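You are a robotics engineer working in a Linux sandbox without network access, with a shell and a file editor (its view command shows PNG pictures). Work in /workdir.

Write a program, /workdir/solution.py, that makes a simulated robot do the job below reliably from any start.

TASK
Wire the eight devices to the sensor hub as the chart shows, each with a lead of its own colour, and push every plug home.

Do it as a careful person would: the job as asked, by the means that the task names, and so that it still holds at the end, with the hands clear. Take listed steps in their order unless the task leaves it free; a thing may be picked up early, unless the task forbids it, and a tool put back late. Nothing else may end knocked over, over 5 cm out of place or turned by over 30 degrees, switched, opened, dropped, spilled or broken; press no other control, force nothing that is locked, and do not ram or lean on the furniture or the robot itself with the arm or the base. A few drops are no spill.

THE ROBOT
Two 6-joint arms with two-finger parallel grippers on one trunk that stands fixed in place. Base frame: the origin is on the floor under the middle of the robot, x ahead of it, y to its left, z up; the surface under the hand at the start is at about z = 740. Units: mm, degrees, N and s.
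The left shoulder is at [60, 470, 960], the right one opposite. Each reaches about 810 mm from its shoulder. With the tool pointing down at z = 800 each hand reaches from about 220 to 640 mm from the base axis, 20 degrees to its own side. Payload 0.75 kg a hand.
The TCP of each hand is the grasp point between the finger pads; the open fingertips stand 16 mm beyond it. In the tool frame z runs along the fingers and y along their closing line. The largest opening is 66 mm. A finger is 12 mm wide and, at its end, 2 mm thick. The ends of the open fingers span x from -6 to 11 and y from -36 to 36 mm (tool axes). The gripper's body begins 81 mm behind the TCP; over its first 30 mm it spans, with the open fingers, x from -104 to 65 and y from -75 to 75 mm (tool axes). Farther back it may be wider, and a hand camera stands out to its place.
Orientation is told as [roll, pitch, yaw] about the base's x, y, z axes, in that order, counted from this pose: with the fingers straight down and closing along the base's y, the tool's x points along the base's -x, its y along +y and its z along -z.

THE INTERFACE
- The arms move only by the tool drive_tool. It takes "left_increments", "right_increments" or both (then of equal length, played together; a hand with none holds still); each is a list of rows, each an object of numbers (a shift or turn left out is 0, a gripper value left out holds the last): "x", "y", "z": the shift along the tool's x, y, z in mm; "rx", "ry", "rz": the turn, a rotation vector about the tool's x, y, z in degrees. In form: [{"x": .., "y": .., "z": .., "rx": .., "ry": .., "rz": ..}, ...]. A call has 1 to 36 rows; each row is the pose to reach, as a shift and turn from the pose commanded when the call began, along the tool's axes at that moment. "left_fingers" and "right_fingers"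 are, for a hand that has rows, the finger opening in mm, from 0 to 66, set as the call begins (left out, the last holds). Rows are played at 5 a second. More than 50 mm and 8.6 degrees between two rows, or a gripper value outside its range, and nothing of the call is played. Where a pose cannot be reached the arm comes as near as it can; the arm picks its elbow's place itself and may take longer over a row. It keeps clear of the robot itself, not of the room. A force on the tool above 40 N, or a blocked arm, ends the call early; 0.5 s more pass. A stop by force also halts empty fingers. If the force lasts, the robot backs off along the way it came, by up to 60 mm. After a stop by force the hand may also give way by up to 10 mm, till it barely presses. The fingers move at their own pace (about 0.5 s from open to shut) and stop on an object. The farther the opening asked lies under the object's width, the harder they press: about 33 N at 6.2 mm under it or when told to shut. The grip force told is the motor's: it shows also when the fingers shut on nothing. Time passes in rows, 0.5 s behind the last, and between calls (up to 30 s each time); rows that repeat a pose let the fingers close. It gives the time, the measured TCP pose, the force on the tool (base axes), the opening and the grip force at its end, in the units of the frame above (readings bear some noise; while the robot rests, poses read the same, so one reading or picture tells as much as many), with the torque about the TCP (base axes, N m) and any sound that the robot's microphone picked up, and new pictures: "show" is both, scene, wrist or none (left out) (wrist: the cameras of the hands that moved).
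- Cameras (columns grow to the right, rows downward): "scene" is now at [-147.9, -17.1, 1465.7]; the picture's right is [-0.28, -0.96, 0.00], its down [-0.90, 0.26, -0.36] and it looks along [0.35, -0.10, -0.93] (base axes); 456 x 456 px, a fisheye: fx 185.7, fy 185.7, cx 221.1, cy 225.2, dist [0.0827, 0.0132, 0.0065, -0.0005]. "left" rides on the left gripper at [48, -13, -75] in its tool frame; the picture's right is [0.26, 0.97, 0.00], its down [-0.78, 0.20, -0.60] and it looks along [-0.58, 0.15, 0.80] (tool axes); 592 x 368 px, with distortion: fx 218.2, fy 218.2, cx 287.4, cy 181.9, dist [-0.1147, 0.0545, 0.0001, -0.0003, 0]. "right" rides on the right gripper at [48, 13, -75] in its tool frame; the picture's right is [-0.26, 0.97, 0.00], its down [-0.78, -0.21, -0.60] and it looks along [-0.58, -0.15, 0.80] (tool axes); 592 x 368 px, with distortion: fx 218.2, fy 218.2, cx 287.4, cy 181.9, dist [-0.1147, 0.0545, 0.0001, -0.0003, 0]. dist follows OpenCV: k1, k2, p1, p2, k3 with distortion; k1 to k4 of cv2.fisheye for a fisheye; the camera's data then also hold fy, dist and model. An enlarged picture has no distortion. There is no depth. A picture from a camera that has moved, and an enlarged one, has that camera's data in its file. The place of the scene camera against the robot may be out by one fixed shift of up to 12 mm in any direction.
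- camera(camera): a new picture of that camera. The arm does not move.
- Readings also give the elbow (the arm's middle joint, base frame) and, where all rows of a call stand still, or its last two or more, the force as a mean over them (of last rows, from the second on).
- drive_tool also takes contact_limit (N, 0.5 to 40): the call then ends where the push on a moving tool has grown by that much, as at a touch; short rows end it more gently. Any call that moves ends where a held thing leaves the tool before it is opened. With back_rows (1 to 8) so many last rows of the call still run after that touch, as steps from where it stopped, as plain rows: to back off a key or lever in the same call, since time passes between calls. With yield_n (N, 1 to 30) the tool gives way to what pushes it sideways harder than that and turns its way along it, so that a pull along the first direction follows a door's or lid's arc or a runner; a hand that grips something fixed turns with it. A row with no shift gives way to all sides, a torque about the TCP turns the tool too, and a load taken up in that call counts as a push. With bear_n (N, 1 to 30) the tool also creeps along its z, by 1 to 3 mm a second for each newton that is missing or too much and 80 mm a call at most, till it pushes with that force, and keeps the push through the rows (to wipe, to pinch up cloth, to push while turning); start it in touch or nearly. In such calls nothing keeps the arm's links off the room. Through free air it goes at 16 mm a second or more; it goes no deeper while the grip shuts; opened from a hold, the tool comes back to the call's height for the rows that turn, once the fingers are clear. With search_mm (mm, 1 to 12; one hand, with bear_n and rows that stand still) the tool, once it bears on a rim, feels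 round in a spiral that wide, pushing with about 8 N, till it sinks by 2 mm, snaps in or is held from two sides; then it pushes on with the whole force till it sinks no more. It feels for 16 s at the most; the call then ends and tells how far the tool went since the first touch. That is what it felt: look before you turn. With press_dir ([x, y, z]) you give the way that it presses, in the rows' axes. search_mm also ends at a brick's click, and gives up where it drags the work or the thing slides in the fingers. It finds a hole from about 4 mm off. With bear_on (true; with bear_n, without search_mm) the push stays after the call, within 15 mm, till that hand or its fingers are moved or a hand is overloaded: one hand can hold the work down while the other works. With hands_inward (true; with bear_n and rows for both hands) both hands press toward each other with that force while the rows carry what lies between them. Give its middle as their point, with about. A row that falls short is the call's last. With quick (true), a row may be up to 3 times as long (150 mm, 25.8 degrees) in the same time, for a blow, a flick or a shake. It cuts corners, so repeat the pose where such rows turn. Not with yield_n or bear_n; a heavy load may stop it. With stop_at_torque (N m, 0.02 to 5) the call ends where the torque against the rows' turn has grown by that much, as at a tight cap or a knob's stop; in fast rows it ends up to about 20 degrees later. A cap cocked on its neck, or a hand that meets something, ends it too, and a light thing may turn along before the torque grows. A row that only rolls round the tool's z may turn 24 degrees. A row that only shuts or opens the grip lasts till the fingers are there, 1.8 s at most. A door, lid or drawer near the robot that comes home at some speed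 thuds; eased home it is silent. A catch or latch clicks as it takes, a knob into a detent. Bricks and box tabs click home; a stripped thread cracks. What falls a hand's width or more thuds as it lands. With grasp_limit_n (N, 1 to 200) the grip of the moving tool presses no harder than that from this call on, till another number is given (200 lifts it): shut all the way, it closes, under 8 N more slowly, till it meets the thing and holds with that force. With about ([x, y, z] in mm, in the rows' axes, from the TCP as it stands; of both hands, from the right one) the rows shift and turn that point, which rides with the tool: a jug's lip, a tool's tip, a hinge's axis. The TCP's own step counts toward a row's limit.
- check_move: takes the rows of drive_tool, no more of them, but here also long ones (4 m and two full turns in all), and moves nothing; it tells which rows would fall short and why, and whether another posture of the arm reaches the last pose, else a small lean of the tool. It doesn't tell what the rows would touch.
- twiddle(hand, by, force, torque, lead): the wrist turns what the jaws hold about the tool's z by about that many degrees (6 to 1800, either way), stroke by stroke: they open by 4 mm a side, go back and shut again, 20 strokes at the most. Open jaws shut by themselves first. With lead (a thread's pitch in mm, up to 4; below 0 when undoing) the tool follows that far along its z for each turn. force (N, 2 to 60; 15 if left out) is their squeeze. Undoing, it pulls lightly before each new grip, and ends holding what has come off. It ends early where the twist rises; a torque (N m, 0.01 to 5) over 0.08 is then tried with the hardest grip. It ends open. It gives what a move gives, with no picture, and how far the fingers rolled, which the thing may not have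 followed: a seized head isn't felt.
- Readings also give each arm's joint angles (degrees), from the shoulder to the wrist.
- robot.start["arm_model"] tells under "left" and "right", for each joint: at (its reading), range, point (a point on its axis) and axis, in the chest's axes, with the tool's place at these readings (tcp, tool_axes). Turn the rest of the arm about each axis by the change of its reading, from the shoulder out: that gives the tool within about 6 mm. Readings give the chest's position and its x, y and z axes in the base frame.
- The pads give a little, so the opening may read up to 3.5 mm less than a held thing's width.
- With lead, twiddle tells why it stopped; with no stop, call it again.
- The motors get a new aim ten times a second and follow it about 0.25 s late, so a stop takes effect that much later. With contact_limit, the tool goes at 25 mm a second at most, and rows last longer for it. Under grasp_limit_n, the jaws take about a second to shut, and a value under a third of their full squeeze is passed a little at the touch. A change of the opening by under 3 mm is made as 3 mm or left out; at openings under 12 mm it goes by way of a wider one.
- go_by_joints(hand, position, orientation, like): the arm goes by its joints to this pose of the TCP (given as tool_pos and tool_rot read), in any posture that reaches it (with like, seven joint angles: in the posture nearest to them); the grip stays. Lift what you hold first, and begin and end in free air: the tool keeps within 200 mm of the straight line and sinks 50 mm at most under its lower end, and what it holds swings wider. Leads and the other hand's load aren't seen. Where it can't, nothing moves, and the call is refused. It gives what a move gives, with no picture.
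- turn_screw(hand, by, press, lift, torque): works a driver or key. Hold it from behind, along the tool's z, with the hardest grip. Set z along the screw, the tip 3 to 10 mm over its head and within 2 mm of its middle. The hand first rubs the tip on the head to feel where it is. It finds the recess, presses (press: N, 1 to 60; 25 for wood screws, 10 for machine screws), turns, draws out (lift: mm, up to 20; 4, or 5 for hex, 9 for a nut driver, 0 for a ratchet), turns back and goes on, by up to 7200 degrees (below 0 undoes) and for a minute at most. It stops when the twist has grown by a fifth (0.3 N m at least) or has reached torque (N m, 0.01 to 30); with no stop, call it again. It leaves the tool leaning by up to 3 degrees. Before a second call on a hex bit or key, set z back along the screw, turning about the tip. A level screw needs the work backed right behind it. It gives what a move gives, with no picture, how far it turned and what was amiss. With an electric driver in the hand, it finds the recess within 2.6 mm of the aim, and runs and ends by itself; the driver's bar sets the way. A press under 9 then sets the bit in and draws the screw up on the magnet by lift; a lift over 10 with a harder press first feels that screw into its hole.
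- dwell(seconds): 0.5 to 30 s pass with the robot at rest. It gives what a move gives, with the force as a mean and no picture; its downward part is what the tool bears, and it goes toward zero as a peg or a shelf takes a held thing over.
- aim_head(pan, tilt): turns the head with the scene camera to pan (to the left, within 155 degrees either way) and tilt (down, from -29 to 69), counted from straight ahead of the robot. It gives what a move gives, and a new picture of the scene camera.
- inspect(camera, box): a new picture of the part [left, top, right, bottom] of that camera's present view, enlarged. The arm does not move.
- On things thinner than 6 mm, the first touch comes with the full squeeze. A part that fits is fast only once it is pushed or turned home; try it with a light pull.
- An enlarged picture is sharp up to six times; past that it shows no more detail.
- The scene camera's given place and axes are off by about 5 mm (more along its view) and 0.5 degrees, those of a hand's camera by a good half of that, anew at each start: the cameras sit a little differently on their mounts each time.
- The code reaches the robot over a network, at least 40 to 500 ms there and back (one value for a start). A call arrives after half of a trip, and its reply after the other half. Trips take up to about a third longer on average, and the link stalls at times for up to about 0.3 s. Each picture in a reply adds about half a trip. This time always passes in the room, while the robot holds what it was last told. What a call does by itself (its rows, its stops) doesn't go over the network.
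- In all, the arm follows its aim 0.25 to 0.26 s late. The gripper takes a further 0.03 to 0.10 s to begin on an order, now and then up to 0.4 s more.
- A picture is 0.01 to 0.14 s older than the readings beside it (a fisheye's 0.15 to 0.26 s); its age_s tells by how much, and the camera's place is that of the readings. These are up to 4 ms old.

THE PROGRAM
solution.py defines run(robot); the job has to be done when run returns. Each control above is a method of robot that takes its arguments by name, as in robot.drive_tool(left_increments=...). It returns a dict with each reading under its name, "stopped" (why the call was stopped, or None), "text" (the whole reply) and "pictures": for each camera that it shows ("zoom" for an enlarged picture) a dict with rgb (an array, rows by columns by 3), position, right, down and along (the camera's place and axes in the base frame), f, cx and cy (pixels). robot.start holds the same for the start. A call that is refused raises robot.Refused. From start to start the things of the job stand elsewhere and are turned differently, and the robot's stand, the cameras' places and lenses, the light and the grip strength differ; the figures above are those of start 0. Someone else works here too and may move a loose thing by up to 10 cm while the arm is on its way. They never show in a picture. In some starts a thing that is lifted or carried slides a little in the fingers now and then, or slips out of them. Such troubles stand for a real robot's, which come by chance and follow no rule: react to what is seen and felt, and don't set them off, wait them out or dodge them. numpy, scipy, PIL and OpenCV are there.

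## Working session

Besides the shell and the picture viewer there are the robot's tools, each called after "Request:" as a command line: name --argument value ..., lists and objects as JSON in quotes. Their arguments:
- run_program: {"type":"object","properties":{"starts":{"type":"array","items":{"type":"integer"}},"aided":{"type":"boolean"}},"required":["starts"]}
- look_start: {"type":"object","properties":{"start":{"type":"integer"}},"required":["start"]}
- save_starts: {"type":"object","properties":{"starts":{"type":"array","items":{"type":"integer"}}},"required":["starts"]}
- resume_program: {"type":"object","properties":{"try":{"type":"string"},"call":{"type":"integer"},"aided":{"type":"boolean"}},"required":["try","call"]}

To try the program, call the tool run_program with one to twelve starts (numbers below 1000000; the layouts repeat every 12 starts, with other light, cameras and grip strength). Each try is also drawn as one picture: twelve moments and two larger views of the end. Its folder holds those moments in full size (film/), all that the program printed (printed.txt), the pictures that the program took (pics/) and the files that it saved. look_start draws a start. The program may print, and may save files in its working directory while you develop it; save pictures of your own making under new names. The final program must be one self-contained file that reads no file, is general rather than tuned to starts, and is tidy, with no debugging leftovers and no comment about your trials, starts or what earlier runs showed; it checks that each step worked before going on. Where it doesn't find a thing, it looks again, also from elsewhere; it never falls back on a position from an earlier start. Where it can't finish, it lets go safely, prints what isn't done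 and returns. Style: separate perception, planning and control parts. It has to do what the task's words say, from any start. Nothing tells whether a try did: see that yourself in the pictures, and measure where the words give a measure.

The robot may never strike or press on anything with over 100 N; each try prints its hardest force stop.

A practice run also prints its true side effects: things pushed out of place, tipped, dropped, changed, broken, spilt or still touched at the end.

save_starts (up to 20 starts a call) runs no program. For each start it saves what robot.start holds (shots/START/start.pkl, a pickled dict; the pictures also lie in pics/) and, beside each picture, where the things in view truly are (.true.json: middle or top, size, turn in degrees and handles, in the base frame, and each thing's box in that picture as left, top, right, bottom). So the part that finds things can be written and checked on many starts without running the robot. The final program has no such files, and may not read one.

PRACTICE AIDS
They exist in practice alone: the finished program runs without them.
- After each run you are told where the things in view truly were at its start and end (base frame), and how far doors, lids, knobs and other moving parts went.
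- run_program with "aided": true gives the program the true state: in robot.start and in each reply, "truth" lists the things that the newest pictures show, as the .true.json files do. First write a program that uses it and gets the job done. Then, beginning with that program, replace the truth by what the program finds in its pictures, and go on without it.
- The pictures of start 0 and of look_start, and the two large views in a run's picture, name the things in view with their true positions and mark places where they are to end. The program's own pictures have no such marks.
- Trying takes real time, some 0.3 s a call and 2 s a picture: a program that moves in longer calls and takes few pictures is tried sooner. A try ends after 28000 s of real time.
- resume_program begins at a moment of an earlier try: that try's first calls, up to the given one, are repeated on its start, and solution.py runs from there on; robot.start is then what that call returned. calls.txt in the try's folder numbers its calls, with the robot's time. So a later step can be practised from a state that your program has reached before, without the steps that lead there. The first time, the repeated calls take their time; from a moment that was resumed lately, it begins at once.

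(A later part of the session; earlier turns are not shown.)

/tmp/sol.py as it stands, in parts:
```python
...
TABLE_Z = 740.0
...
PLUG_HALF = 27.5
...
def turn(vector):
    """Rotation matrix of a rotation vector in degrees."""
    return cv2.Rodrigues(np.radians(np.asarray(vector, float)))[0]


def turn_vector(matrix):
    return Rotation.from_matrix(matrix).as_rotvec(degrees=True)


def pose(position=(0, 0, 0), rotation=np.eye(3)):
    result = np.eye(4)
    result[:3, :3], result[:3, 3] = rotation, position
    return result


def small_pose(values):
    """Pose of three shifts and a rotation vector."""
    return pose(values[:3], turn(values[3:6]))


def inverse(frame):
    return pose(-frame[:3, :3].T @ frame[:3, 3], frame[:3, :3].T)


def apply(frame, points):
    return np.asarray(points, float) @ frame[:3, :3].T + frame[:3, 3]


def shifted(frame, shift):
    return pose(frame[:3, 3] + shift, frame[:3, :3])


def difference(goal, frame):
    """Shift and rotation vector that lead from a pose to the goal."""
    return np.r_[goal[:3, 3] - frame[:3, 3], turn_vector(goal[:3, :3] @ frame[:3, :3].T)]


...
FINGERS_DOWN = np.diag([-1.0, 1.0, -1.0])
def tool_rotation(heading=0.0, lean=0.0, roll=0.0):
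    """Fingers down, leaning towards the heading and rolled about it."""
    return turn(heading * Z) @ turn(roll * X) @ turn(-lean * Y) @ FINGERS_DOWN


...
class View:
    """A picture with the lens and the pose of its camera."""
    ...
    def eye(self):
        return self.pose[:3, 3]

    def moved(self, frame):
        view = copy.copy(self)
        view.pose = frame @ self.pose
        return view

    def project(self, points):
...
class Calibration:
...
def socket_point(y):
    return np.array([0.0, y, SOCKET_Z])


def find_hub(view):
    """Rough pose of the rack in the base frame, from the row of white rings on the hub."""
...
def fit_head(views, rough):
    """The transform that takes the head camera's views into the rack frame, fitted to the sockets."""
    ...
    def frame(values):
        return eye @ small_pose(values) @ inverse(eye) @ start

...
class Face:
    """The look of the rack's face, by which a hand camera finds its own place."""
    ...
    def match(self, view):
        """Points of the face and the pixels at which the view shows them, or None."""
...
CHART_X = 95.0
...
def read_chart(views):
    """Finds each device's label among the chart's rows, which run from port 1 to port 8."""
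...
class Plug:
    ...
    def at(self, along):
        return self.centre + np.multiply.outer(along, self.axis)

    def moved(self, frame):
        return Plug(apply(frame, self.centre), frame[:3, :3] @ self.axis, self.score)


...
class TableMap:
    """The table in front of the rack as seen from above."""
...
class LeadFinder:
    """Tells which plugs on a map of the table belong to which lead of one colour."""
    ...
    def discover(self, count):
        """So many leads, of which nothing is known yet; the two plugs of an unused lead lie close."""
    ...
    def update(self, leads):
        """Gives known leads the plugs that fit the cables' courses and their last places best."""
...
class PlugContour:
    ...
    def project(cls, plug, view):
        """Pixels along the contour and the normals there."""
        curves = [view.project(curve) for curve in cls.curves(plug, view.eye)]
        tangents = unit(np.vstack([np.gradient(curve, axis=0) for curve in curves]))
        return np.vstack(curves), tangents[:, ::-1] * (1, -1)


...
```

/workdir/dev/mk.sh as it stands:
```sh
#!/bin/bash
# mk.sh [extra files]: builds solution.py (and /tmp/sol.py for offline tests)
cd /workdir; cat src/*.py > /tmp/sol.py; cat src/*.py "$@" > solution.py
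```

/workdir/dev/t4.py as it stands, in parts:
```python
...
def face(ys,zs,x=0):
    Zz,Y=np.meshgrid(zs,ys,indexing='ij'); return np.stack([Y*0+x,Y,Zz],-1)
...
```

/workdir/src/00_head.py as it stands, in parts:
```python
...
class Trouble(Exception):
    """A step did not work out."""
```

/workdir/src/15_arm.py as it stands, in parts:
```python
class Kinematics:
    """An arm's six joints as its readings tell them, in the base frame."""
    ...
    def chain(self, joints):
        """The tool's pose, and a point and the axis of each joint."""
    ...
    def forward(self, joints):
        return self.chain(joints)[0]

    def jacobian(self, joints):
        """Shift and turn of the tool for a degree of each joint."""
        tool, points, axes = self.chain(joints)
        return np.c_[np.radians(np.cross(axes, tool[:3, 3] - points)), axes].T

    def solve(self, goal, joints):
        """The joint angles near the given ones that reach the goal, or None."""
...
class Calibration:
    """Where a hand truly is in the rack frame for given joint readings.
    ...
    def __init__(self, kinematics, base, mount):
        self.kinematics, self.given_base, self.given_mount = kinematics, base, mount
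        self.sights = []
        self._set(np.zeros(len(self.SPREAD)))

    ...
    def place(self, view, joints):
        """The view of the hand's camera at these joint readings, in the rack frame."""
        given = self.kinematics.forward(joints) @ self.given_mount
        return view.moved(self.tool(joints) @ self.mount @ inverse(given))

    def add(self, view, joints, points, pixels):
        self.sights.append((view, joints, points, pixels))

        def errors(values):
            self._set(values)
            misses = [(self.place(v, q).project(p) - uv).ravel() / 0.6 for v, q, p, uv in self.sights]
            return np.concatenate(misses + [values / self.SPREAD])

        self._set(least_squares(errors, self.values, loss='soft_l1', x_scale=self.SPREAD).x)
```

```bash
cd /workdir; cat > src/40_control.py <<'EOF'
# ======================================================================================
# Control: the arms and the head
# ======================================================================================

def between(start, goal, pace, turn_pace=7.0):
    """Poses on the straight way from start to goal, ending with the goal."""
    change = difference(goal, start)
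    count = max(1, math.ceil(np.linalg.norm(change[:3]) / pace), math.ceil(np.linalg.norm(change[3:]) / turn_pace))
    return [pose(start[:3, 3] + change[:3] * k / count, turn(change[3:] * k / count) @ start[:3, :3])
            for k in range(1, count + 1)]


class Slack:
    """How far each joint trails its command: a bias, plus friction against its last motion.

    Both are learnt from every free move by a Kalman filter.
    """

    def __init__(self):
        self.state = np.array([[0, 0.25], [-0.5, 0.75], [0.1, 0.5], [0, 0.05], [0, 0.05], [0, 0.1]])
        self.covariance = np.array([np.diag([0.3, 0.1]) ** 2] * 6)

    def lead(self, motion, present):
        """The lead of the command that ends this motion on the spot, given the present lead."""
        bias, friction = self.state.T
        moving = np.clip(np.abs(motion) / 0.05, 0, 1)
        resting = np.clip(present, bias - np.abs(friction), bias + np.abs(friction))
        return moving * (bias + np.sign(motion) * friction) + (1 - moving) * resting

    def learn(self, motion, lead, distance):
        for j, (state, covariance) in enumerate(zip(self.state, self.covariance)):
            covariance += np.diag([0.03 ** 2 + (0.003 * distance) ** 2, (0.0005 * distance) ** 2])
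            if abs(motion[j]) > 0.06:
                row = np.array([1, np.sign(motion[j])])
                gain = covariance @ row / (row @ covariance @ row + 0.1 ** 2)
                state += gain * (lead[j] - row @ state)
                covariance -= np.outer(gain, row @ covariance)


class Stopped(Trouble):
    """The robot ended a move early."""


class Arm:
    """One arm with its gripper and camera, moved by true poses in the rack frame."""
    STIFFNESS = np.array([1.2, 4.6, 4.5, 1.0, 2.3, 0.6])

    def __init__(self, robot, side):
        start = robot.start
        self.robot, self.side, self.sign = robot, side, 1 if side == 'left' else -1
        self.kinematics = Kinematics(start['arm_model'][side], pose(start['chest position'], np.transpose(start['chest axes'])))
        self.slack = Slack()
        self._read(start)
        self.aim, self.aim_known = self.reading, False
        self.wide_view = View(start['pictures'][side])
        self.calibration = Calibration(self.kinematics, np.eye(4), inverse(self.reading) @ self.wide_view.pose)
        self.rest = pose((200, 470 * self.sign, 1000), FINGERS_DOWN)

    def _read(self, reply):
        rotation = Rotation.from_euler('xyz', reply[f'{self.side}_tool_rot'], degrees=True).as_matrix()
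        self.reading = pose(reply[f'{self.side}_tool_pos'], rotation @ FINGERS_DOWN)
        told = np.array(reply[f'{self.side}_joint angles'], float)[self.kinematics.used]
        exact = self.kinematics.solve(self.reading, told)
        self.joints = told if exact is None else exact
        self.width = reply[f'{self.side}_gripper_width']
        self.force = np.array(reply[f'{self.side}_ft_force'], float)
        self.snapped = 'snap' in reply.get('text', '')

    @property
    def tool(self):
        return self.calibration.tool(self.joints)

    def _lead(self):
        return np.linalg.solve(self.kinematics.jacobian(self.joints), difference(self.aim, self.reading))

    def _drive(self, aims, fingers=None):
        options = {} if fingers is None else {f'{self.side}_fingers': float(fingers)}
        snapped = False
        for first in range(0, len(aims), 36):
            part = aims[first:first + 36]
            rows = [dict(zip(('x', 'y', 'z', 'rx', 'ry', 'rz'), difference(inverse(self.aim) @ aim, np.eye(4)).tolist()))
                    for aim in part]
            reply = self.robot.drive_tool(**{f'{self.side}_increments': rows}, **options)
            self._read(reply)
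            self.snapped = snapped = snapped or self.snapped
            self.aim, options = part[-1], {}
            if reply['stopped']:
                self.aim, self.aim_known = self.reading, False
                raise Stopped(f'the {self.side} arm was stopped: {reply["stopped"]}')

    def move(self, *goals, pace=40.0, fingers=None, push=None, free=True, hold=1):
        """Goes through the goals in straight lines, leading each joint by what it would trail.

        push is (force, point) for a force that the hand shall exert on top of that.
        """
        before, start = self.joints, self.tool
        joints, tool, lead, aims = before, start, self._lead(), [self.aim]
        for goal in goals:
            way = between(tool, goal, 30.0, 10.0)
            for waypoint in way:
                previous, joints = joints, self.calibration.joints(waypoint, joints)
                if joints is None:
                    raise Trouble(f'the {self.side} arm cannot reach a pose')
            motion, tool = joints - previous, goal
            lead = self.slack.lead(motion, lead)
            aims += between(aims[-1], self.kinematics.forward(joints + lead + self._stretch(joints, push)), pace)
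        self._drive(aims[1:] + aims[-1:] * hold, fingers)
        if free and push is None:
            motion = self.joints - before if len(goals) == len(way) == 1 else motion
            self.slack.learn(motion, self._lead(), np.linalg.norm(self.tool[:3, 3] - start[:3, 3]))

    def _stretch(self, joints, push):
        if push is None:
            return 0.0
        force, point = push
        _, points, axes = self.kinematics.chain(joints)
        base = self.calibration.base
        torques = (np.cross(apply(inverse(base), point) - points, force @ base[:3, :3]) * axes).sum(1) / 1000
        return torques / self.STIFFNESS

    def set_fingers(self, width):
        self._drive([self.aim] * 3, width)

    def park(self):
        """Goes to rest beside the table, out of the head camera's way."""
        if self.aim is not self.rest:
            self._drive(between(self.aim, self.rest, 45.0, 8.0))
        if not self.aim_known:
            like = self.kinematics.solve(self.rest, self.joints)
            self._read(self.robot.go_by_joints(hand=self.side, position=self.rest[:3, 3].tolist(), orientation=[0, 0, 0],
                                               like=np.insert(like, 2, 0.0).tolist()))
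        self.aim, self.aim_known = self.rest, True

    def picture(self):
        """The whole picture of the hand's camera, as the readings place it."""
        return View(self.robot.camera(camera=self.side)['pictures'][self.side])

    def look(self, points, margin):
        """An enlarged view of these points of the rack frame."""
        wide = copy.copy(self.wide_view)
        wide.pose = self.tool @ self.calibration.mount
        return self.calibration.place(enlarge(self.robot, self.side, wide, points, margin), self.joints)


def enlarge(robot, camera, wide, points, margin):
    """An enlarged picture of what a camera's wide view shows of the points."""
    pixels, size = wide.project(points).reshape(-1, 2), np.array(wide.rgb.shape[1::-1])
    low, high = np.clip(pixels.min(0) - margin, 0, size - 20), np.clip(pixels.max(0) + margin, 20, size)
    return View(robot.inspect(camera=camera, box=[int(v) for v in (*low, *high)])['pictures']['zoom'])


class Head:
    """The head camera, which keeps its aim once it has found the rack."""
    AIMS = ((0, 50), (0, 42), (15, 50), (-15, 50), (0, 58))

    def __init__(self, robot):
        self.robot, self.wide, self.frame = robot, None, None

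    def look(self, points, margin=4):
        return enlarge(self.robot, 'scene', self.wide.moved(self.frame), points, margin).moved(self.frame)

    def find_rack(self, pan, tilt):
        """Aims the head and fixes the rack frame; gives the Face and the links of the chart."""
        self.wide = View(self.robot.aim_head(pan=pan, tilt=tilt)['pictures']['scene'])
        rough = find_hub(enlarge(self.robot, 'scene', self.wide, [(450, 350, 740), (680, -350, 840), (680, 350, 840)], 4))
        if rough is None:
            raise Trouble('the hub is not in view')
        self.frame = inverse(rough)
        views = [self.look([(0, y + dy, z) for dy in (-165, 165) for z in (20, 110)]) for y in (290, -290, 0)]
        views = [view.moved(rough) for view in views]
        self.frame = fit_head(views, rough)
        if self.frame is None:
            raise Trouble('the sockets are not in view')
        views = [view.moved(self.frame) for view in views]
        chart = [self.look([(CHART_X, y + dy, z) for dy in (-160, 160) for z in (160, 310)]) for y in (150, -150)]
        return Face(views), read_chart(chart + views)

    def base(self):
        """The robot's base frame in the rack frame, roughly."""
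        rack = inverse(self.frame)
        return inverse(pose((*rack[:2, 3], TABLE_Z), turn(turn_vector(rack[:3, :3]) * Z)))

    def table(self):
        return TableMap([self.look([(x, y + dy, 0) for x in (-325, 0) for dy in (-175, 175)], 1) for y in (345, -345, 0)])


EOF
python3 - <<'EOF'
p='/workdir/src/15_arm.py'; s=open(p).read()
s=s.replace("""        self.kinematics, self.given_base, self.given_mount = kinematics, base, mount
        self.sights = []
""","""        self.kinematics, self.given_base, self.given_mount = kinematics, base, mount
        self.sights = []
""")
s=s.replace("""    def add(self, view, joints, points, pixels):
        self.sights.append((view, joints, points, pixels))

        def errors""","""    def fit(self):
        def errors""")
open(p,'w').write(s)
EOF
cat > dev/rec.py <<'EOF'
import pickle, time
np.set_printoptions(suppress=True,linewidth=200,precision=2)
class Rec:
    def __init__(s,robot): s._r=robot; s.start=robot.start; s.Refused=robot.Refused; s.n=0; s.clock=0; s.last=robot.start; s.log=[]
    def __getattr__(s,n):
        f=getattr(s._r,n)
        def g(**k):
            r=f(**k); s.n+=1; s.clock=r.get('clock',s.clock); s.last=r
            s.log.append((n,k,{a:b for a,b in r.items() if a not in('pictures','arm_model')})); return r
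        return g
OUT=[]
def note(*a):
    if not OUT: OUT.append(open('out.txt','w'))
    print(*a,file=OUT[0],flush=True)
EOF
cat > dev/e2.py <<'EOF'
def run(robot):
    robot=Rec(robot); D=[]; S=[]
    try: collect(robot,D,S)
    finally: pickle.dump((D,S,robot.log),open('data.pkl','wb'))
def collect(robot,D,S):
    arms=[Arm(robot,s) for s in('left','right')]
    for a in arms: a.park()
    head=Head(robot); face,links=head.find_rack(0,50); note([str(l) for l in links])
    for a in arms:
        a.calibration=Calibration(a.kinematics,head.base(),a.calibration.given_mount); s=a.sign
        for x,y,z,yaw,lean,roll in [(-110,380,120,0,22,0),(-125,300,95,25,22,0),(-75,240,100,-25,25,0),(-55,170,90,0,25,0),(-130,60,90,-15,28,0),(-65,10,100,0,25,33),(-100,150,160,0,25,20),(-60,340,95,0,22,0)]:
            a.move(pose((x,s*y,z),tool_rotation(s*yaw,lean,-s*roll)),hold=2); v=a.picture(); m=face.match(a.calibration.place(v,a.joints))
            if m: a.calibration.sights.append((v,a.joints,*m)); a.calibration.fit()
            note(a.side,m and len(m[0]))
        note(a.calibration.values); a.park()
    T=head.table(); leads=[l for c in T.plugs for l in LeadFinder(T,c).discover(4)]
    for a in arms:
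        s=a.sign; ls=sorted(leads,key=lambda l:-s*l.plugs[0].centre[1])
        for l,sock,lean,roll in((ls[0],405*s,22,0),(ls[1],335*s,22,0),(ls[2],54*s,25,20)):
            T=head.table(); [LeadFinder(T,c).update([l for l in leads if l.colour==c]) for c in T.plugs]
            p=max(l.plugs,key=lambda p:s*p.centre[1]); R=tool_rotation(p.heading,lean); h=16*math.cos(math.radians(lean))+11*math.sin(math.radians(lean))
            G=pose((*p.at(-5.)[:2],h),R); up=-R[:,2]
            def snap(tag,pts,m=6):
                v=a.look(pts,m); D.append(dict(tag=tag,side=a.side,colour=l.colour,view=v.__dict__,tool=a.tool,plug=(p.centre,p.axis),sock=sock,lean=lean,width=a.width,truth=robot.last.get('truth'),reading=a.reading))
            ends=lambda q:[q.at(u)+d for u in(-32.,30.) for d in(8*Y,-8*Y)]
            a.move(shifted(G,up*100),shifted(G,up*30),fingers=40); snap('hover',ends(p),14)
            a.move(shifted(G,up*6),fingers=30,pace=10)
            for k in range(6):
                z0=a.tool[2,3]; goal=shifted(G,Z*(z0-2.5-h)); a.move(goal,free=False); note('down',difference(goal,a.tool),a.tool[2,3]-h,a.force)
                if z0-a.tool[2,3]<1.2: break
            snap('table',ends(p)); a.set_fingers(0); note('width',a.width); G=a.tool; held=p.moved(inverse(G))
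            held.centre[1]=0; snap('shut',ends(held.moved(a.tool)))
            a.move(shifted(G,Z*60),pace=15); snap('lift',ends(held.moved(a.tool)))
            R2=tool_rotation(0,lean,-s*roll); H=pose(socket_point(sock)-PLUG_HALF*X-R2@held.centre,R2)
            a.move(shifted(H,(-35,0,30)),shifted(H,(-24,0,0)),pace=25)
            for x in(-20,-16,-14,-12,-10,-8,-6):
                goal=shifted(H,x*X); q0=a.joints; a.move(goal); S.append((a.side,x,q0,a.joints,a._lead(),difference(goal,a.tool))); note(x,difference(goal,a.tool),a._lead())
                if x in(-14,-6):
                    q=held.moved(a.tool); snap(f'sock{x}',[q.at(-8.),socket_point(sock)+12*Z],3)
                    if x==-14: snap('sockall',[q.at(-32.),socket_point(sock)+12*Z],3)
            a.move(shifted(H,(-35,0,30)),shifted(G,Z*60),shifted(G,Z*3),pace=25); a.set_fingers(28); a.move(shifted(G,up*80)); a.park()
        note(a.slack.state.ravel())
EOF
dev/mk.sh dev/rec.py dev/e2.py; python3 -c "import solution"
```

```text
(no output)
```

Request:
run_program --starts '[17]' --aided true

```text
start 17: the program ran to its end; ended at 274 s after 224 calls; force stops 0; side effects: none; picture: runs/016_start17/film.png
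truly, at the start (base frame, mm): yellow lead middle [311.0, 336.0, 743.0]; yellow plug middle [432.0, 370.0, 747.0], turned -85.0 degrees; yellow plug middle [436.0, 324.0, 747.0], turned -85.0 degrees; grey lead middle [369.0, 227.0, 743.0]; grey plug middle [495.0, 249.0, 747.0], turned -90.0 degrees; grey plug middle [495.0, 203.0, 747.0], turned -90.0 degrees; yellow lead middle [336.0, 164.0, 743.0]; yellow plug middle [466.0, 165.0, 747.0], turned -100.0 degrees; yellow plug middle [458.0, 120.0, 747.0], turned -100.0 degrees; grey lead middle [280.0, -19.0, 745.0]; grey plug middle [400.0, 31.0, 747.0], turned -73.0 degrees; grey plug middle [402.0, -16.0, 748.0], turned -79.0 degrees; grey lead middle [333.0, -58.0, 743.0]; grey plug middle [459.0, -71.0, 747.0], turned -105.0 degrees; grey plug middle [448.0, -116.0, 747.0], turned -104.0 degrees; yellow lead middle [283.0, -247.0, 745.0]
truly, at the end (base frame, mm): yellow lead middle [390.0, 323.0, 743.0]; yellow plug middle [471.0, 419.0, 747.0], turned -53.0 degrees; yellow plug middle [512.0, 369.0, 747.0], turned -58.0 degrees; grey lead middle [377.0, 235.0, 743.0]; grey plug middle [496.0, 253.0, 747.0], turned -93.0 degrees; grey plug middle [508.0, 224.0, 747.0], turned -89.0 degrees; yellow lead middle [358.0, 143.0, 743.0]; yellow plug middle [474.0, 170.0, 747.0], turned -94.0 degrees; yellow plug middle [491.0, 153.0, 747.0], turned -77.0 degrees; grey lead middle [276.0, -15.0, 745.0]; grey plug middle [392.0, 39.0, 747.0], turned -78.0 degrees; grey plug middle [402.0, -16.0, 748.0], turned -79.0 degrees; grey lead middle [336.0, -49.0, 743.0]; yellow lead middle [318.0, -267.0, 744.0]; yellow plug middle [374.0, -147.0, 747.0], turned -35.0 degrees; yellow plug middle [413.0, -182.0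, 747.0], turned -39.0 degrees
```

```bash
cd /workdir; head -52 runs/016_start17/out.txt | cut -c1-200; tail -1 runs/016_start17/out.txt; grep -E "width" runs/016_start17/out.txt | tr '\n' ' '
cat > dev/show.py <<'EOF'
import sys,pickle,cv2,numpy as np,glob
# show.py tag scale cols globs
tag,sc,cols=sys.argv[1],float(sys.argv[2]),int(sys.argv[3]); out=[]
for f in sys.argv[4:]:
    for d in pickle.load(open(f,'rb'))[0]:
        if d['tag'] in tag.split(','):
            im=d['view']['rgb'][::-1,::-1,::-1]; im=cv2.copyMakeBorder(im,0,368-im.shape[0],0,592-im.shape[1],0); out.append(cv2.resize(im[:,96:496],None,fx=sc,fy=sc,interpolation=cv2.INTER_AREA))
out+=[out[0]*0]*(-len(out)%cols)
cv2.imwrite('/tmp/m.png',np.vstack([np.hstack(out[i:i+cols]) for i in range(0,len(out),cols)]))
EOF
python3 dev/show.py hover,table,shut,lift,sock-14,sockall,sock-6 0.65 7 runs/016_start17/data.pkl
```

```text
['the yellow lead from device 1 from the left to port 2', 'the grey lead from device 2 from the left to port 4', 'the yellow lead from device 3 from the left to port 5', 'the grey lead from device 4 f
left 6
left None
left 16
left 12
left 15
left 21
left 22
left 10
[-0.29 -1.03  1.4   2.4   0.89  3.66  0.    0.23 -0.48  0.19 -0.02 -0.   -1.48  0.88 -0.29  0.07 -0.18 -0.18  0.11  0.43 -0.41 -0.07 -0.06  0.04]
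right 8
right 6
right 16
right 11
right 14
right 19
right 26
right 10
[-0.43 -0.03  0.16  1.2  -0.61 -0.91 -0.    0.19 -0.19 -0.71  0.25 -0.    2.79  1.91 -1.32  0.07 -0.04 -0.08 -9.19 -4.61 -0.04 -0.02 -0.1  -0.25]
down [-0.06 -0.68 -0.36 -0.15 -0.04  0.14] 5.013346460602257 [-4.5  3.7  4.6]
down [-0.31 -1.13  0.13 -0.25 -0.13  0.09] 2.3794037445470266 [-5.   3.3  4.7]
down [ 1.83 -1.67  0.99 -0.1  -0.17  0.25] -1.1076029591568286 [0.6 1.  2.7]
down [ 0.98 -1.66 -2.52 -0.14  0.15 -0.36] -1.084295401804674 [-16.6   3.9  16.6]
width 13.5
-20 [ 0.12 -0.85 -0.17 -0.07  0.06  0.08] [-0.32 -0.63 -0.72  0.34 -0.01 -0.42]
-16 [ 0.1  -0.8  -0.68  0.23  0.02 -0.19] [-0.18 -0.54 -0.77 -0.26  0.06  0.02]
-14 [ 0.81 -0.63 -0.69  0.05 -0.17 -0.05] [ 0.24 -0.44 -0.79 -0.36 -0.18  0.35]
-12 [ 0.56  0.54 -0.    0.16  0.03  0.19] [ 0.15 -0.49 -0.88 -0.4   0.04  0.5 ]
-10 [ 0.99 -0.68 -0.3   0.16 -0.08 -0.31] [-0.21 -0.38 -0.97 -0.25 -0.01  0.01]
-8 [ 0.48 -0.14 -0.5   0.17 -0.09 -0.4 ] [-0.13 -0.39 -0.86 -0.41 -0.14 -0.06]
-6 [-0.36 -0.05 -0.2   0.02  0.14  0.03] [-0.25 -0.46 -0.85 -0.15  0.09  0.  ]
down [-1.52  1.39 -0.32  0.37  0.02 -0.1 ] 1.862281128683172 [-7.3  2.8  3.5]
down [ 0.14 -0.55 -0.03  0.08  0.16 -0.14] -0.6114015104373394 [ 0.7 -0.8  4.5]
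down [-0.76 -0.13 -2.3   0.17  0.15 -0.2 ] -0.8108141166096985 [-10.7   7.6  10.2]
width 13.9
-20 [-1.1  -0.39 -0.52  0.02 -0.01  0.02] [-0.28 -0.62 -0.74 -0.17 -0.12 -0.04]
-16 [-0.43  0.09 -0.73  0.23  0.06  0.11] [-0.23 -0.51 -0.86 -0.59  0.09  0.43]
-14 [-0.23  0.91 -0.43  0.23  0.06 -0.09] [-0.27 -0.56 -0.79  0.14  0.01 -0.38]
-12 [-0.8   1.04 -1.03  0.23 -0.16 -0.46] [-0.34 -0.62 -0.41 -0.44 -0.48  0.18]
-10 [ 0.52 -0.43 -0.94  0.24 -0.16 -0.56] [-0.26 -0.42 -0.73 -0.03 -0.09 -0.01]
-8 [ 1.41  0.01 -1.24  0.25 -0.16 -0.46] [-0.33 -0.29 -0.9   0.04 -0.04 -0.06]
-6 [ 1.    0.64 -0.05  0.26 -0.16 -0.45] [-0.38 -0.44 -0.82  0.18 -0.13 -0.24]
down [-1.01 -0.68 -1.   -0.11  0.57 -0.26] 4.334759506465154 [-5.   4.7  4.3]
down [-1.46 -0.62 -1.11 -0.09  0.67 -0.27] 2.949736429205352 [-3.3  3.2  4.4]
down [-2.13  0.37 -2.4   0.31  0.78 -0.2 ] 2.8522962162187397 [-2.8  0.9  3.8]
width 13.5
-20 [ 1.11 -0.52  2.58 -0.21  0.19  0.18] [-0.36 -0.64 -1.13  0.44  0.19 -0.71]
-16 [ 1.38 -0.86  1.92 -0.22 -0.54 -0.31] [-0.33 -0.74 -0.86  0.07 -0.33 -0.58]
-14 [-0.57 -0.07 -0.72 -0.25  0.26  0.2 ] [-0.34 -0.66 -0.75 -0.02 -0.43 -0.52]
-12 [ 0.03 -0.31 -0.96  0.22  0.09  0.12] [-0.25 -0.45 -1.15  0.05  0.07 -0.24]
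-10 [-0.27 -0.67 -0.37  0.22  0.19  0.22] [-0.18 -0.48 -1.27  0.    0.35 -0.05]
-8 [ 0.38  0.11 -0.07 -0.03  0.06  0.22] [-0.27 -0.58 -1.05  0.05 -0.14  0.2 ]
[-0.42  0.02 -0.6   0.61 -0.34  0.32  0.76 -0.02 -0.12 -0.07 -0.94  0.07]
width 13.5 width 13.9 width 13.5 width 13.9 width 13.9 width 13.5 Traceback (most recent call last):
  File "/workdir/dev/show.py", line 7, in <module>
    im=d['view']['rgb'][::-1,::-1,::-1]; im=cv2.copyMakeBorder(im,0,368-im.shape[0],0,592-im.shape[1],0); out.append(cv2.resize(im[:,96:496],None,fx=sc,fy=sc,interpolation=cv2.INTER_AREA))
                                            ~~~~~~~~~~~~~~~~~~^^^^^^^^^^^^^^^^^^^^^^^^^^^^^^^^^^^^^^^^^^
cv2.error: OpenCV(4.12.0) /io/opencv/modules/core/src/copy.cpp:1160: error: (-215:Assertion failed) top >= 0 && bottom >= 0 && left >= 0 && right >= 0 && _src.dims() <= 2 in function 'copyMakeBorder'
```

View /tmp/m.png

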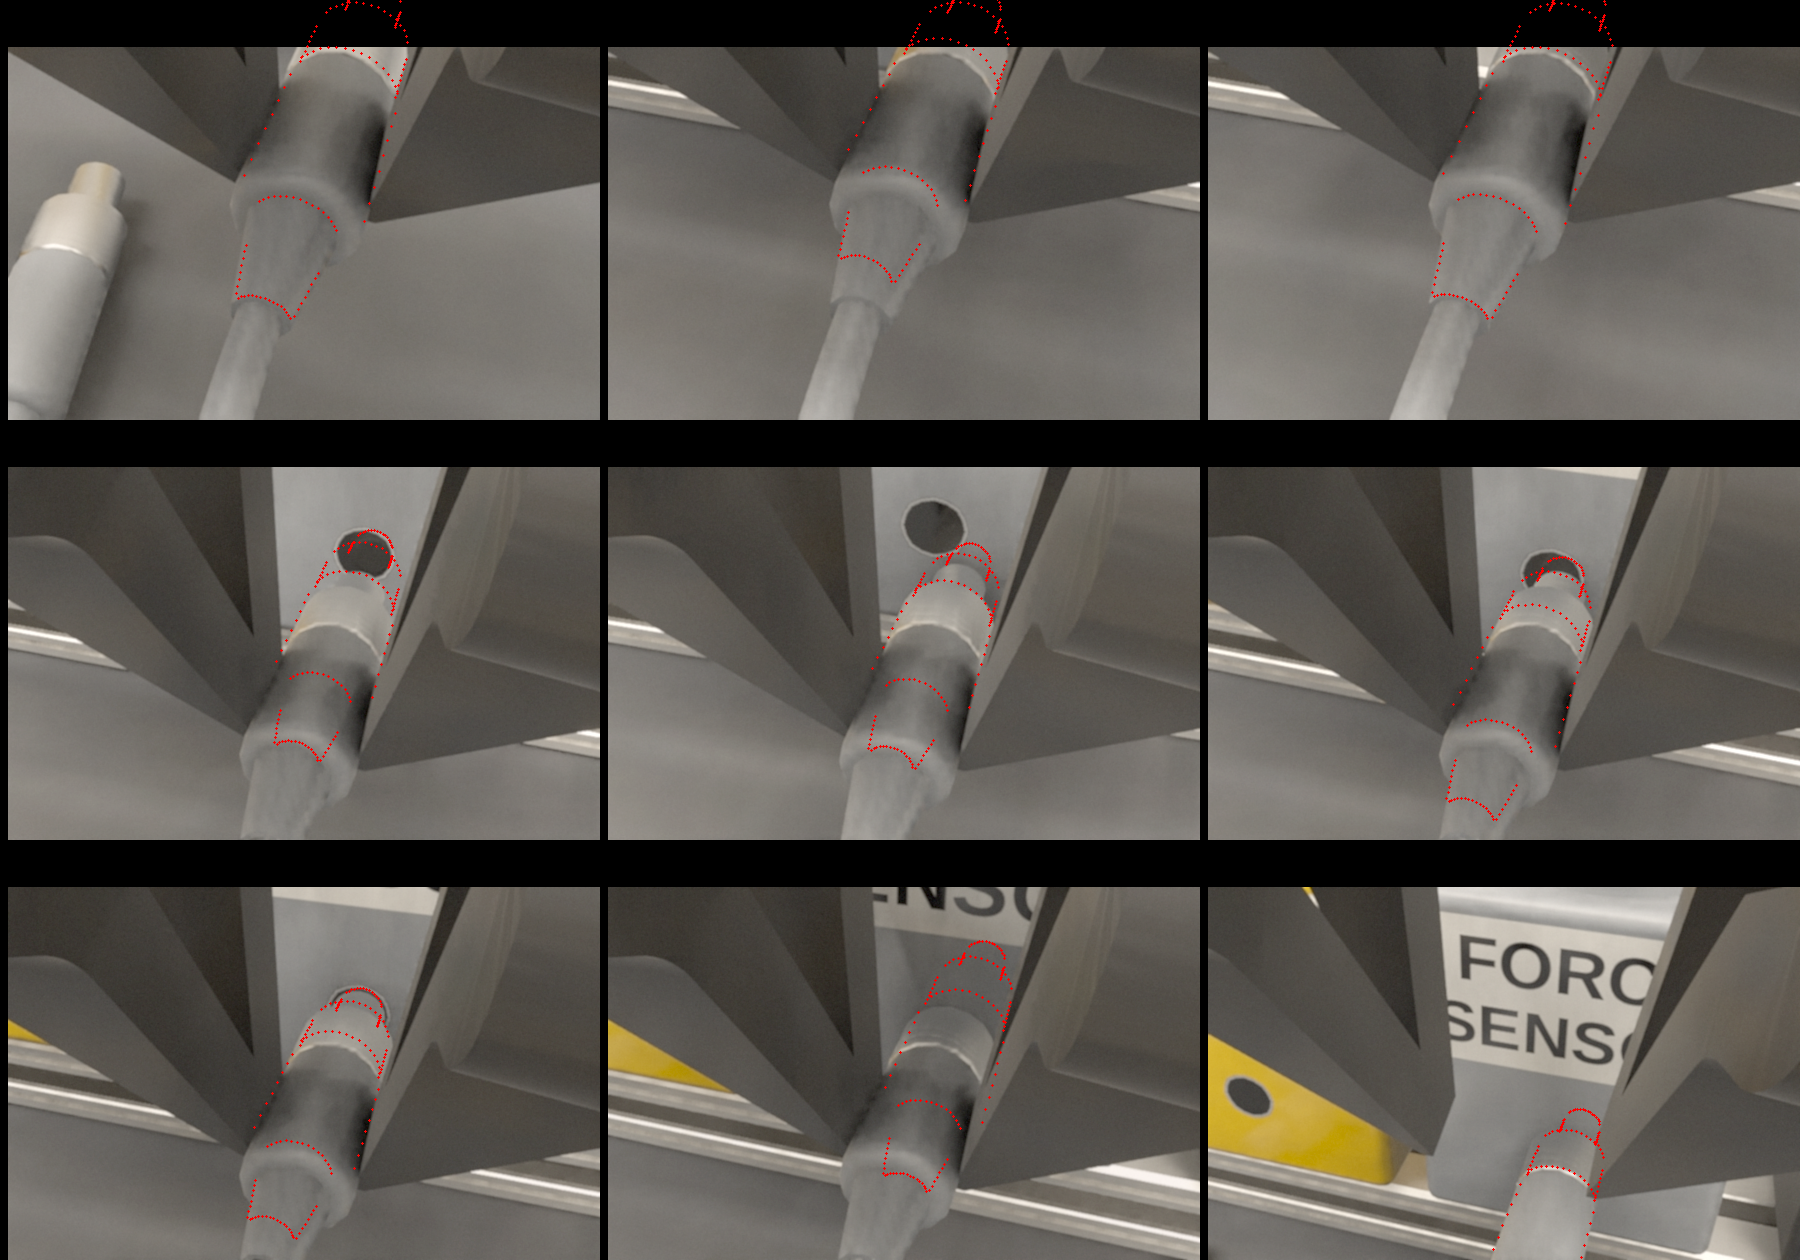

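```bash
cd /workdir; cat > dev/show.py <<'EOF'
import sys,pickle,cv2,numpy as np,glob
tag,sz,cols=sys.argv[1],int(sys.argv[2]),int(sys.argv[3]); out=[]
for f in sys.argv[4:]:
    for d in pickle.load(open(f,'rb'))[0]:
        if d['tag'] in tag.split(','):
            im=d['view']['rgb'][::-1,::-1,::-1]; k=sz/max(im.shape); 
            if len(out)<7: print(d['tag'],im.shape,d['view']['focal'])
            im=cv2.resize(im,None,fx=k,fy=k,interpolation=cv2.INTER_AREA); out.append(cv2.copyMakeBorder(im,0,sz-im.shape[0],0,sz-im.shape[1],0))
out+=[out[0]*0]*(-len(out)%cols)
cv2.imwrite('/tmp/m.png',np.vstack([np.hstack(out[i:i+cols]) for i in range(0,len(out),cols)]))
EOF
python3 dev/show.py hover,table,shut,lift,sock-14,sockall,sock-6 250 7 runs/016_start17/data.pkl; grep -v "^-\|down\|width" runs/016_start17/out.txt | tail -2
```

```text
hover (373, 592, 3) [641.4 641.4]
table (373, 592, 3) [717. 717.]
shut (373, 592, 3) [695.1 695.1]
lift (373, 592, 3) [695.1 695.1]
sock-14 (373, 592, 3) [1067.9 1067.9]
sockall (373, 592, 3) [661.8 661.8]
sock-6 (373, 592, 3) [1142.8 1142.8]
[ 0.17  0.39 -0.65  0.73 -0.73  0.33 -0.57  0.14  0.04  0.11  0.95  0.5 ]
[-0.42  0.02 -0.6   0.61 -0.34  0.32  0.76 -0.02 -0.12 -0.07 -0.94  0.07]
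```

View /tmp/m.png

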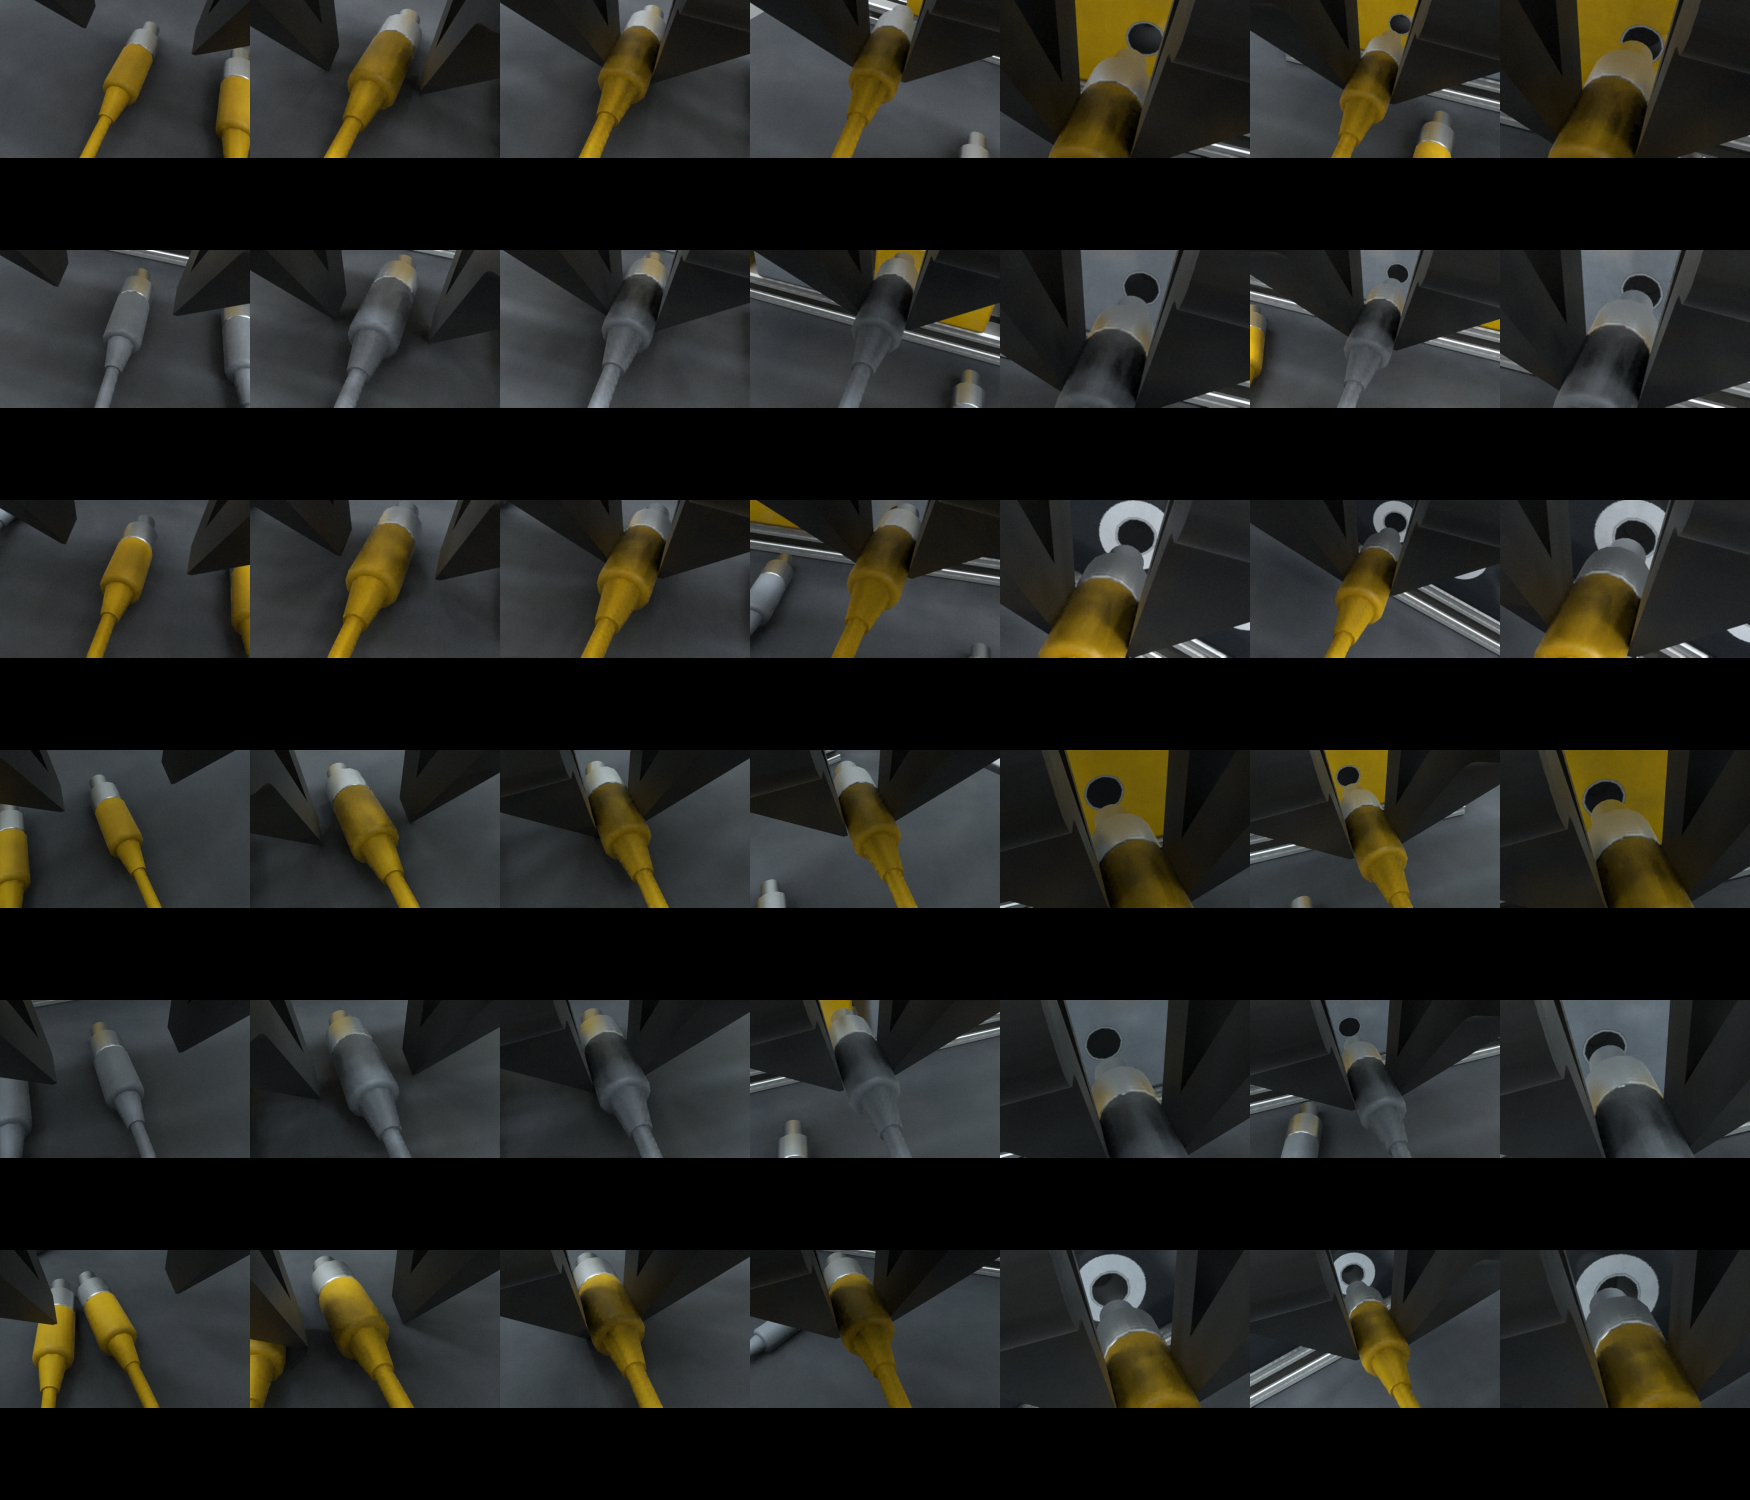

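```bash
cd /workdir; cat > /tmp/k.py <<'EOF'
import sys,pickle; sys.path.insert(0,'/tmp')
from sol import *
np.set_printoptions(suppress=True,linewidth=220,precision=2)
D,S,L=pickle.load(open('runs/016_start17/data.pkl','rb'))
A=pickle.load(open('shots/5/start.pkl','rb'))['arm_model']; K=Kinematics(A['left'],pose((0,0,960.1)))
cmd=None; k=0
for i,(n,a,r) in enumerate(L):
    if n=='go_by_joints' and a['hand']=='left': cmd=pose(a['position'],FINGERS_DOWN); print(r['text'][:300])
    if n=='drive_tool' and 'left_increments' in a and cmd is not None:
        w=a['left_increments'][-1]; cmd=cmd@small_pose([w[k] for k in('x','y','z','rx','ry','rz')]); q=np.array(r['left_joint angles'])[K.used]
        if 500<r['left_tool_pos'][0] and 780<r['left_tool_pos'][2]<800 and k<16:
            k+=1; print(i,len(a['left_increments']),'cmd',cmd[:3,3].round(1),Rotation.from_matrix(cmd[:3,:3]@FINGERS_DOWN).as_euler('xyz',degrees=True),'read',r['left_tool_pos'],r['left_tool_rot'],q,(K.solve(cmd,q)-q))
EOF
python3 /tmp/k.py
```

```text
clock: 3.2
left_tool_pos: [199.5, 470.8, 998.4]
left_tool_rot: [-0.4, 0.4, 0.3]
left_ft_force: [3.5, 2.9, 1.2]
left_moment: [-0.07, -0.12, -0.14]
left_gripper_width: 66.0
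left_grasp_force: 0.0
left_joint angles: [-0.9, -42.4, 0.0, 136.9, 0.4, 85.9, -0.7]
left_elbow: [-98.1, 468.0, 1222.1]
right_tool
66 2 cmd [507.3 364.9 802.4] [  2.52 -24.52  -6.96] read [500.4, 368.6, 794.9] [2.7, -23.1, -6.8] [ 15.7  25.  114.5 -19.2  19.1  26.5] [ 0.22 -0.38 -0.81 -0.3  -0.27  0.18]
69 2 cmd [509.9 364.6 802.3] [  2.46 -24.68  -6.94] read [502.6, 367.4, 794.2] [2.6, -23.3, -7.0] [ 15.7  25.4 114.1 -18.7  18.9  25.8] [ 0.13 -0.48 -0.9  -0.6  -0.07  0.62]
70 2 cmd [512.5 368.4 802.2] [  2.54 -24.57  -6.44] read [504.2, 368.7, 794.5] [2.6, -23.2, -6.5] [ 15.5  25.5 113.7 -18.8  19.2  26.1] [-0.19 -0.32 -1.   -0.3  -0.01  0.07]
71 2 cmd [514.6 367.4 802.2] [  2.65 -24.6   -6.68] read [506.7, 368.2, 794.7] [2.6, -23.2, -6.4] [ 15.5  25.8 113.1 -18.6  19.5  25.9] [-0.12 -0.33 -0.92 -0.44 -0.11  0.04]
72 2 cmd [516.9 368.4 802.1] [  2.73 -24.62  -6.72] read [509.5, 368.1, 794.4] [2.8, -23.4, -6.9] [ 15.4  26.1 112.6 -18.8  19.5  25.6] [-0.21 -0.37 -0.9  -0.07  0.06 -0.05]
94 2 cmd [508.3 295.8 803.6] [  2.1  -24.87  -6.5 ] read [500.5, 296.5, 795.1] [2.3, -23.5, -6.8] [ 25.6  28.1 108.6 -24.7  23.6  40.2] [-0.32 -0.47 -0.87 -0.37  0.01  0.2 ]
95 2 cmd [509.4 294.5 803.2] [  1.88 -24.73  -6.41] read [502.3, 295.7, 794.8] [2.3, -23.5, -6.6] [ 25.6  28.4 108.1 -24.5  23.8  40.1] [-0.33 -0.5  -0.83  0.2  -0.02 -0.37]
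98 2 cmd [511.6 295.6 803.2] [  1.86 -24.75  -5.97] read [504.9, 295.7, 795.4] [2.3, -23.3, -6.2] [ 25.4  28.7 107.3 -23.9  24.4  39.8] [-0.32 -0.57 -0.46 -0.38 -0.39  0.11]
99 2 cmd [512.3 296.3 802.4] [  1.86 -24.45  -5.72] read [505.6, 297.2, 795.3] [2.3, -23.3, -6.1] [ 25.2  28.7 107.3 -23.8  24.4  39.5] [-0.25 -0.35 -0.79 -0.01 -0.04  0.05]
100 2 cmd [514.2 296.2 802.4] [  1.85 -24.44  -5.73] read [506.7, 296.8, 795.6] [2.3, -23.3, -6.2] [ 25.1  28.9 107.  -23.5  24.5  39.2] [-0.26 -0.31 -0.95  0.01  0.04 -0.07]
101 2 cmd [516.6 295.7 802.1] [  1.74 -24.53  -5.72] read [509.1, 296.2, 794.4] [2.3, -23.3, -6.2] [ 25.1  29.3 106.4 -23.4  24.7  39. ] [-0.37 -0.38 -0.87  0.22 -0.15 -0.29]
128 2 cmd [506.8  16.4 809.6] [-21.38 -28.02   3.96] read [500.2, 20.3, 796.9] [-20.2, -27.1, 3.2] [ 47.7  48.1  72.4 -14.   27.5  56.5] [-0.2  -0.44 -1.31 -0.18  0.34  0.08]
129 2 cmd [508.9  15.8 809.9] [-21.59 -27.98   4.31] read [501.6, 19.6, 796.6] [-19.9, -27.0, 3.1] [ 47.7  48.5  71.5 -14.1  28.3  56.5] [-0.32 -0.53 -1.04  0.11 -0.24  0.08]
130 2 cmd [511.1  16.1 809.9] [-21.46 -28.04   4.17] read [503.9, 19.8, 796.3] [-20.0, -26.9, 3.5] [ 47.5  48.8  71.  -13.8  28.5  56.4] [-0.29 -0.58 -1.06  0.04 -0.18 -0.33]
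```

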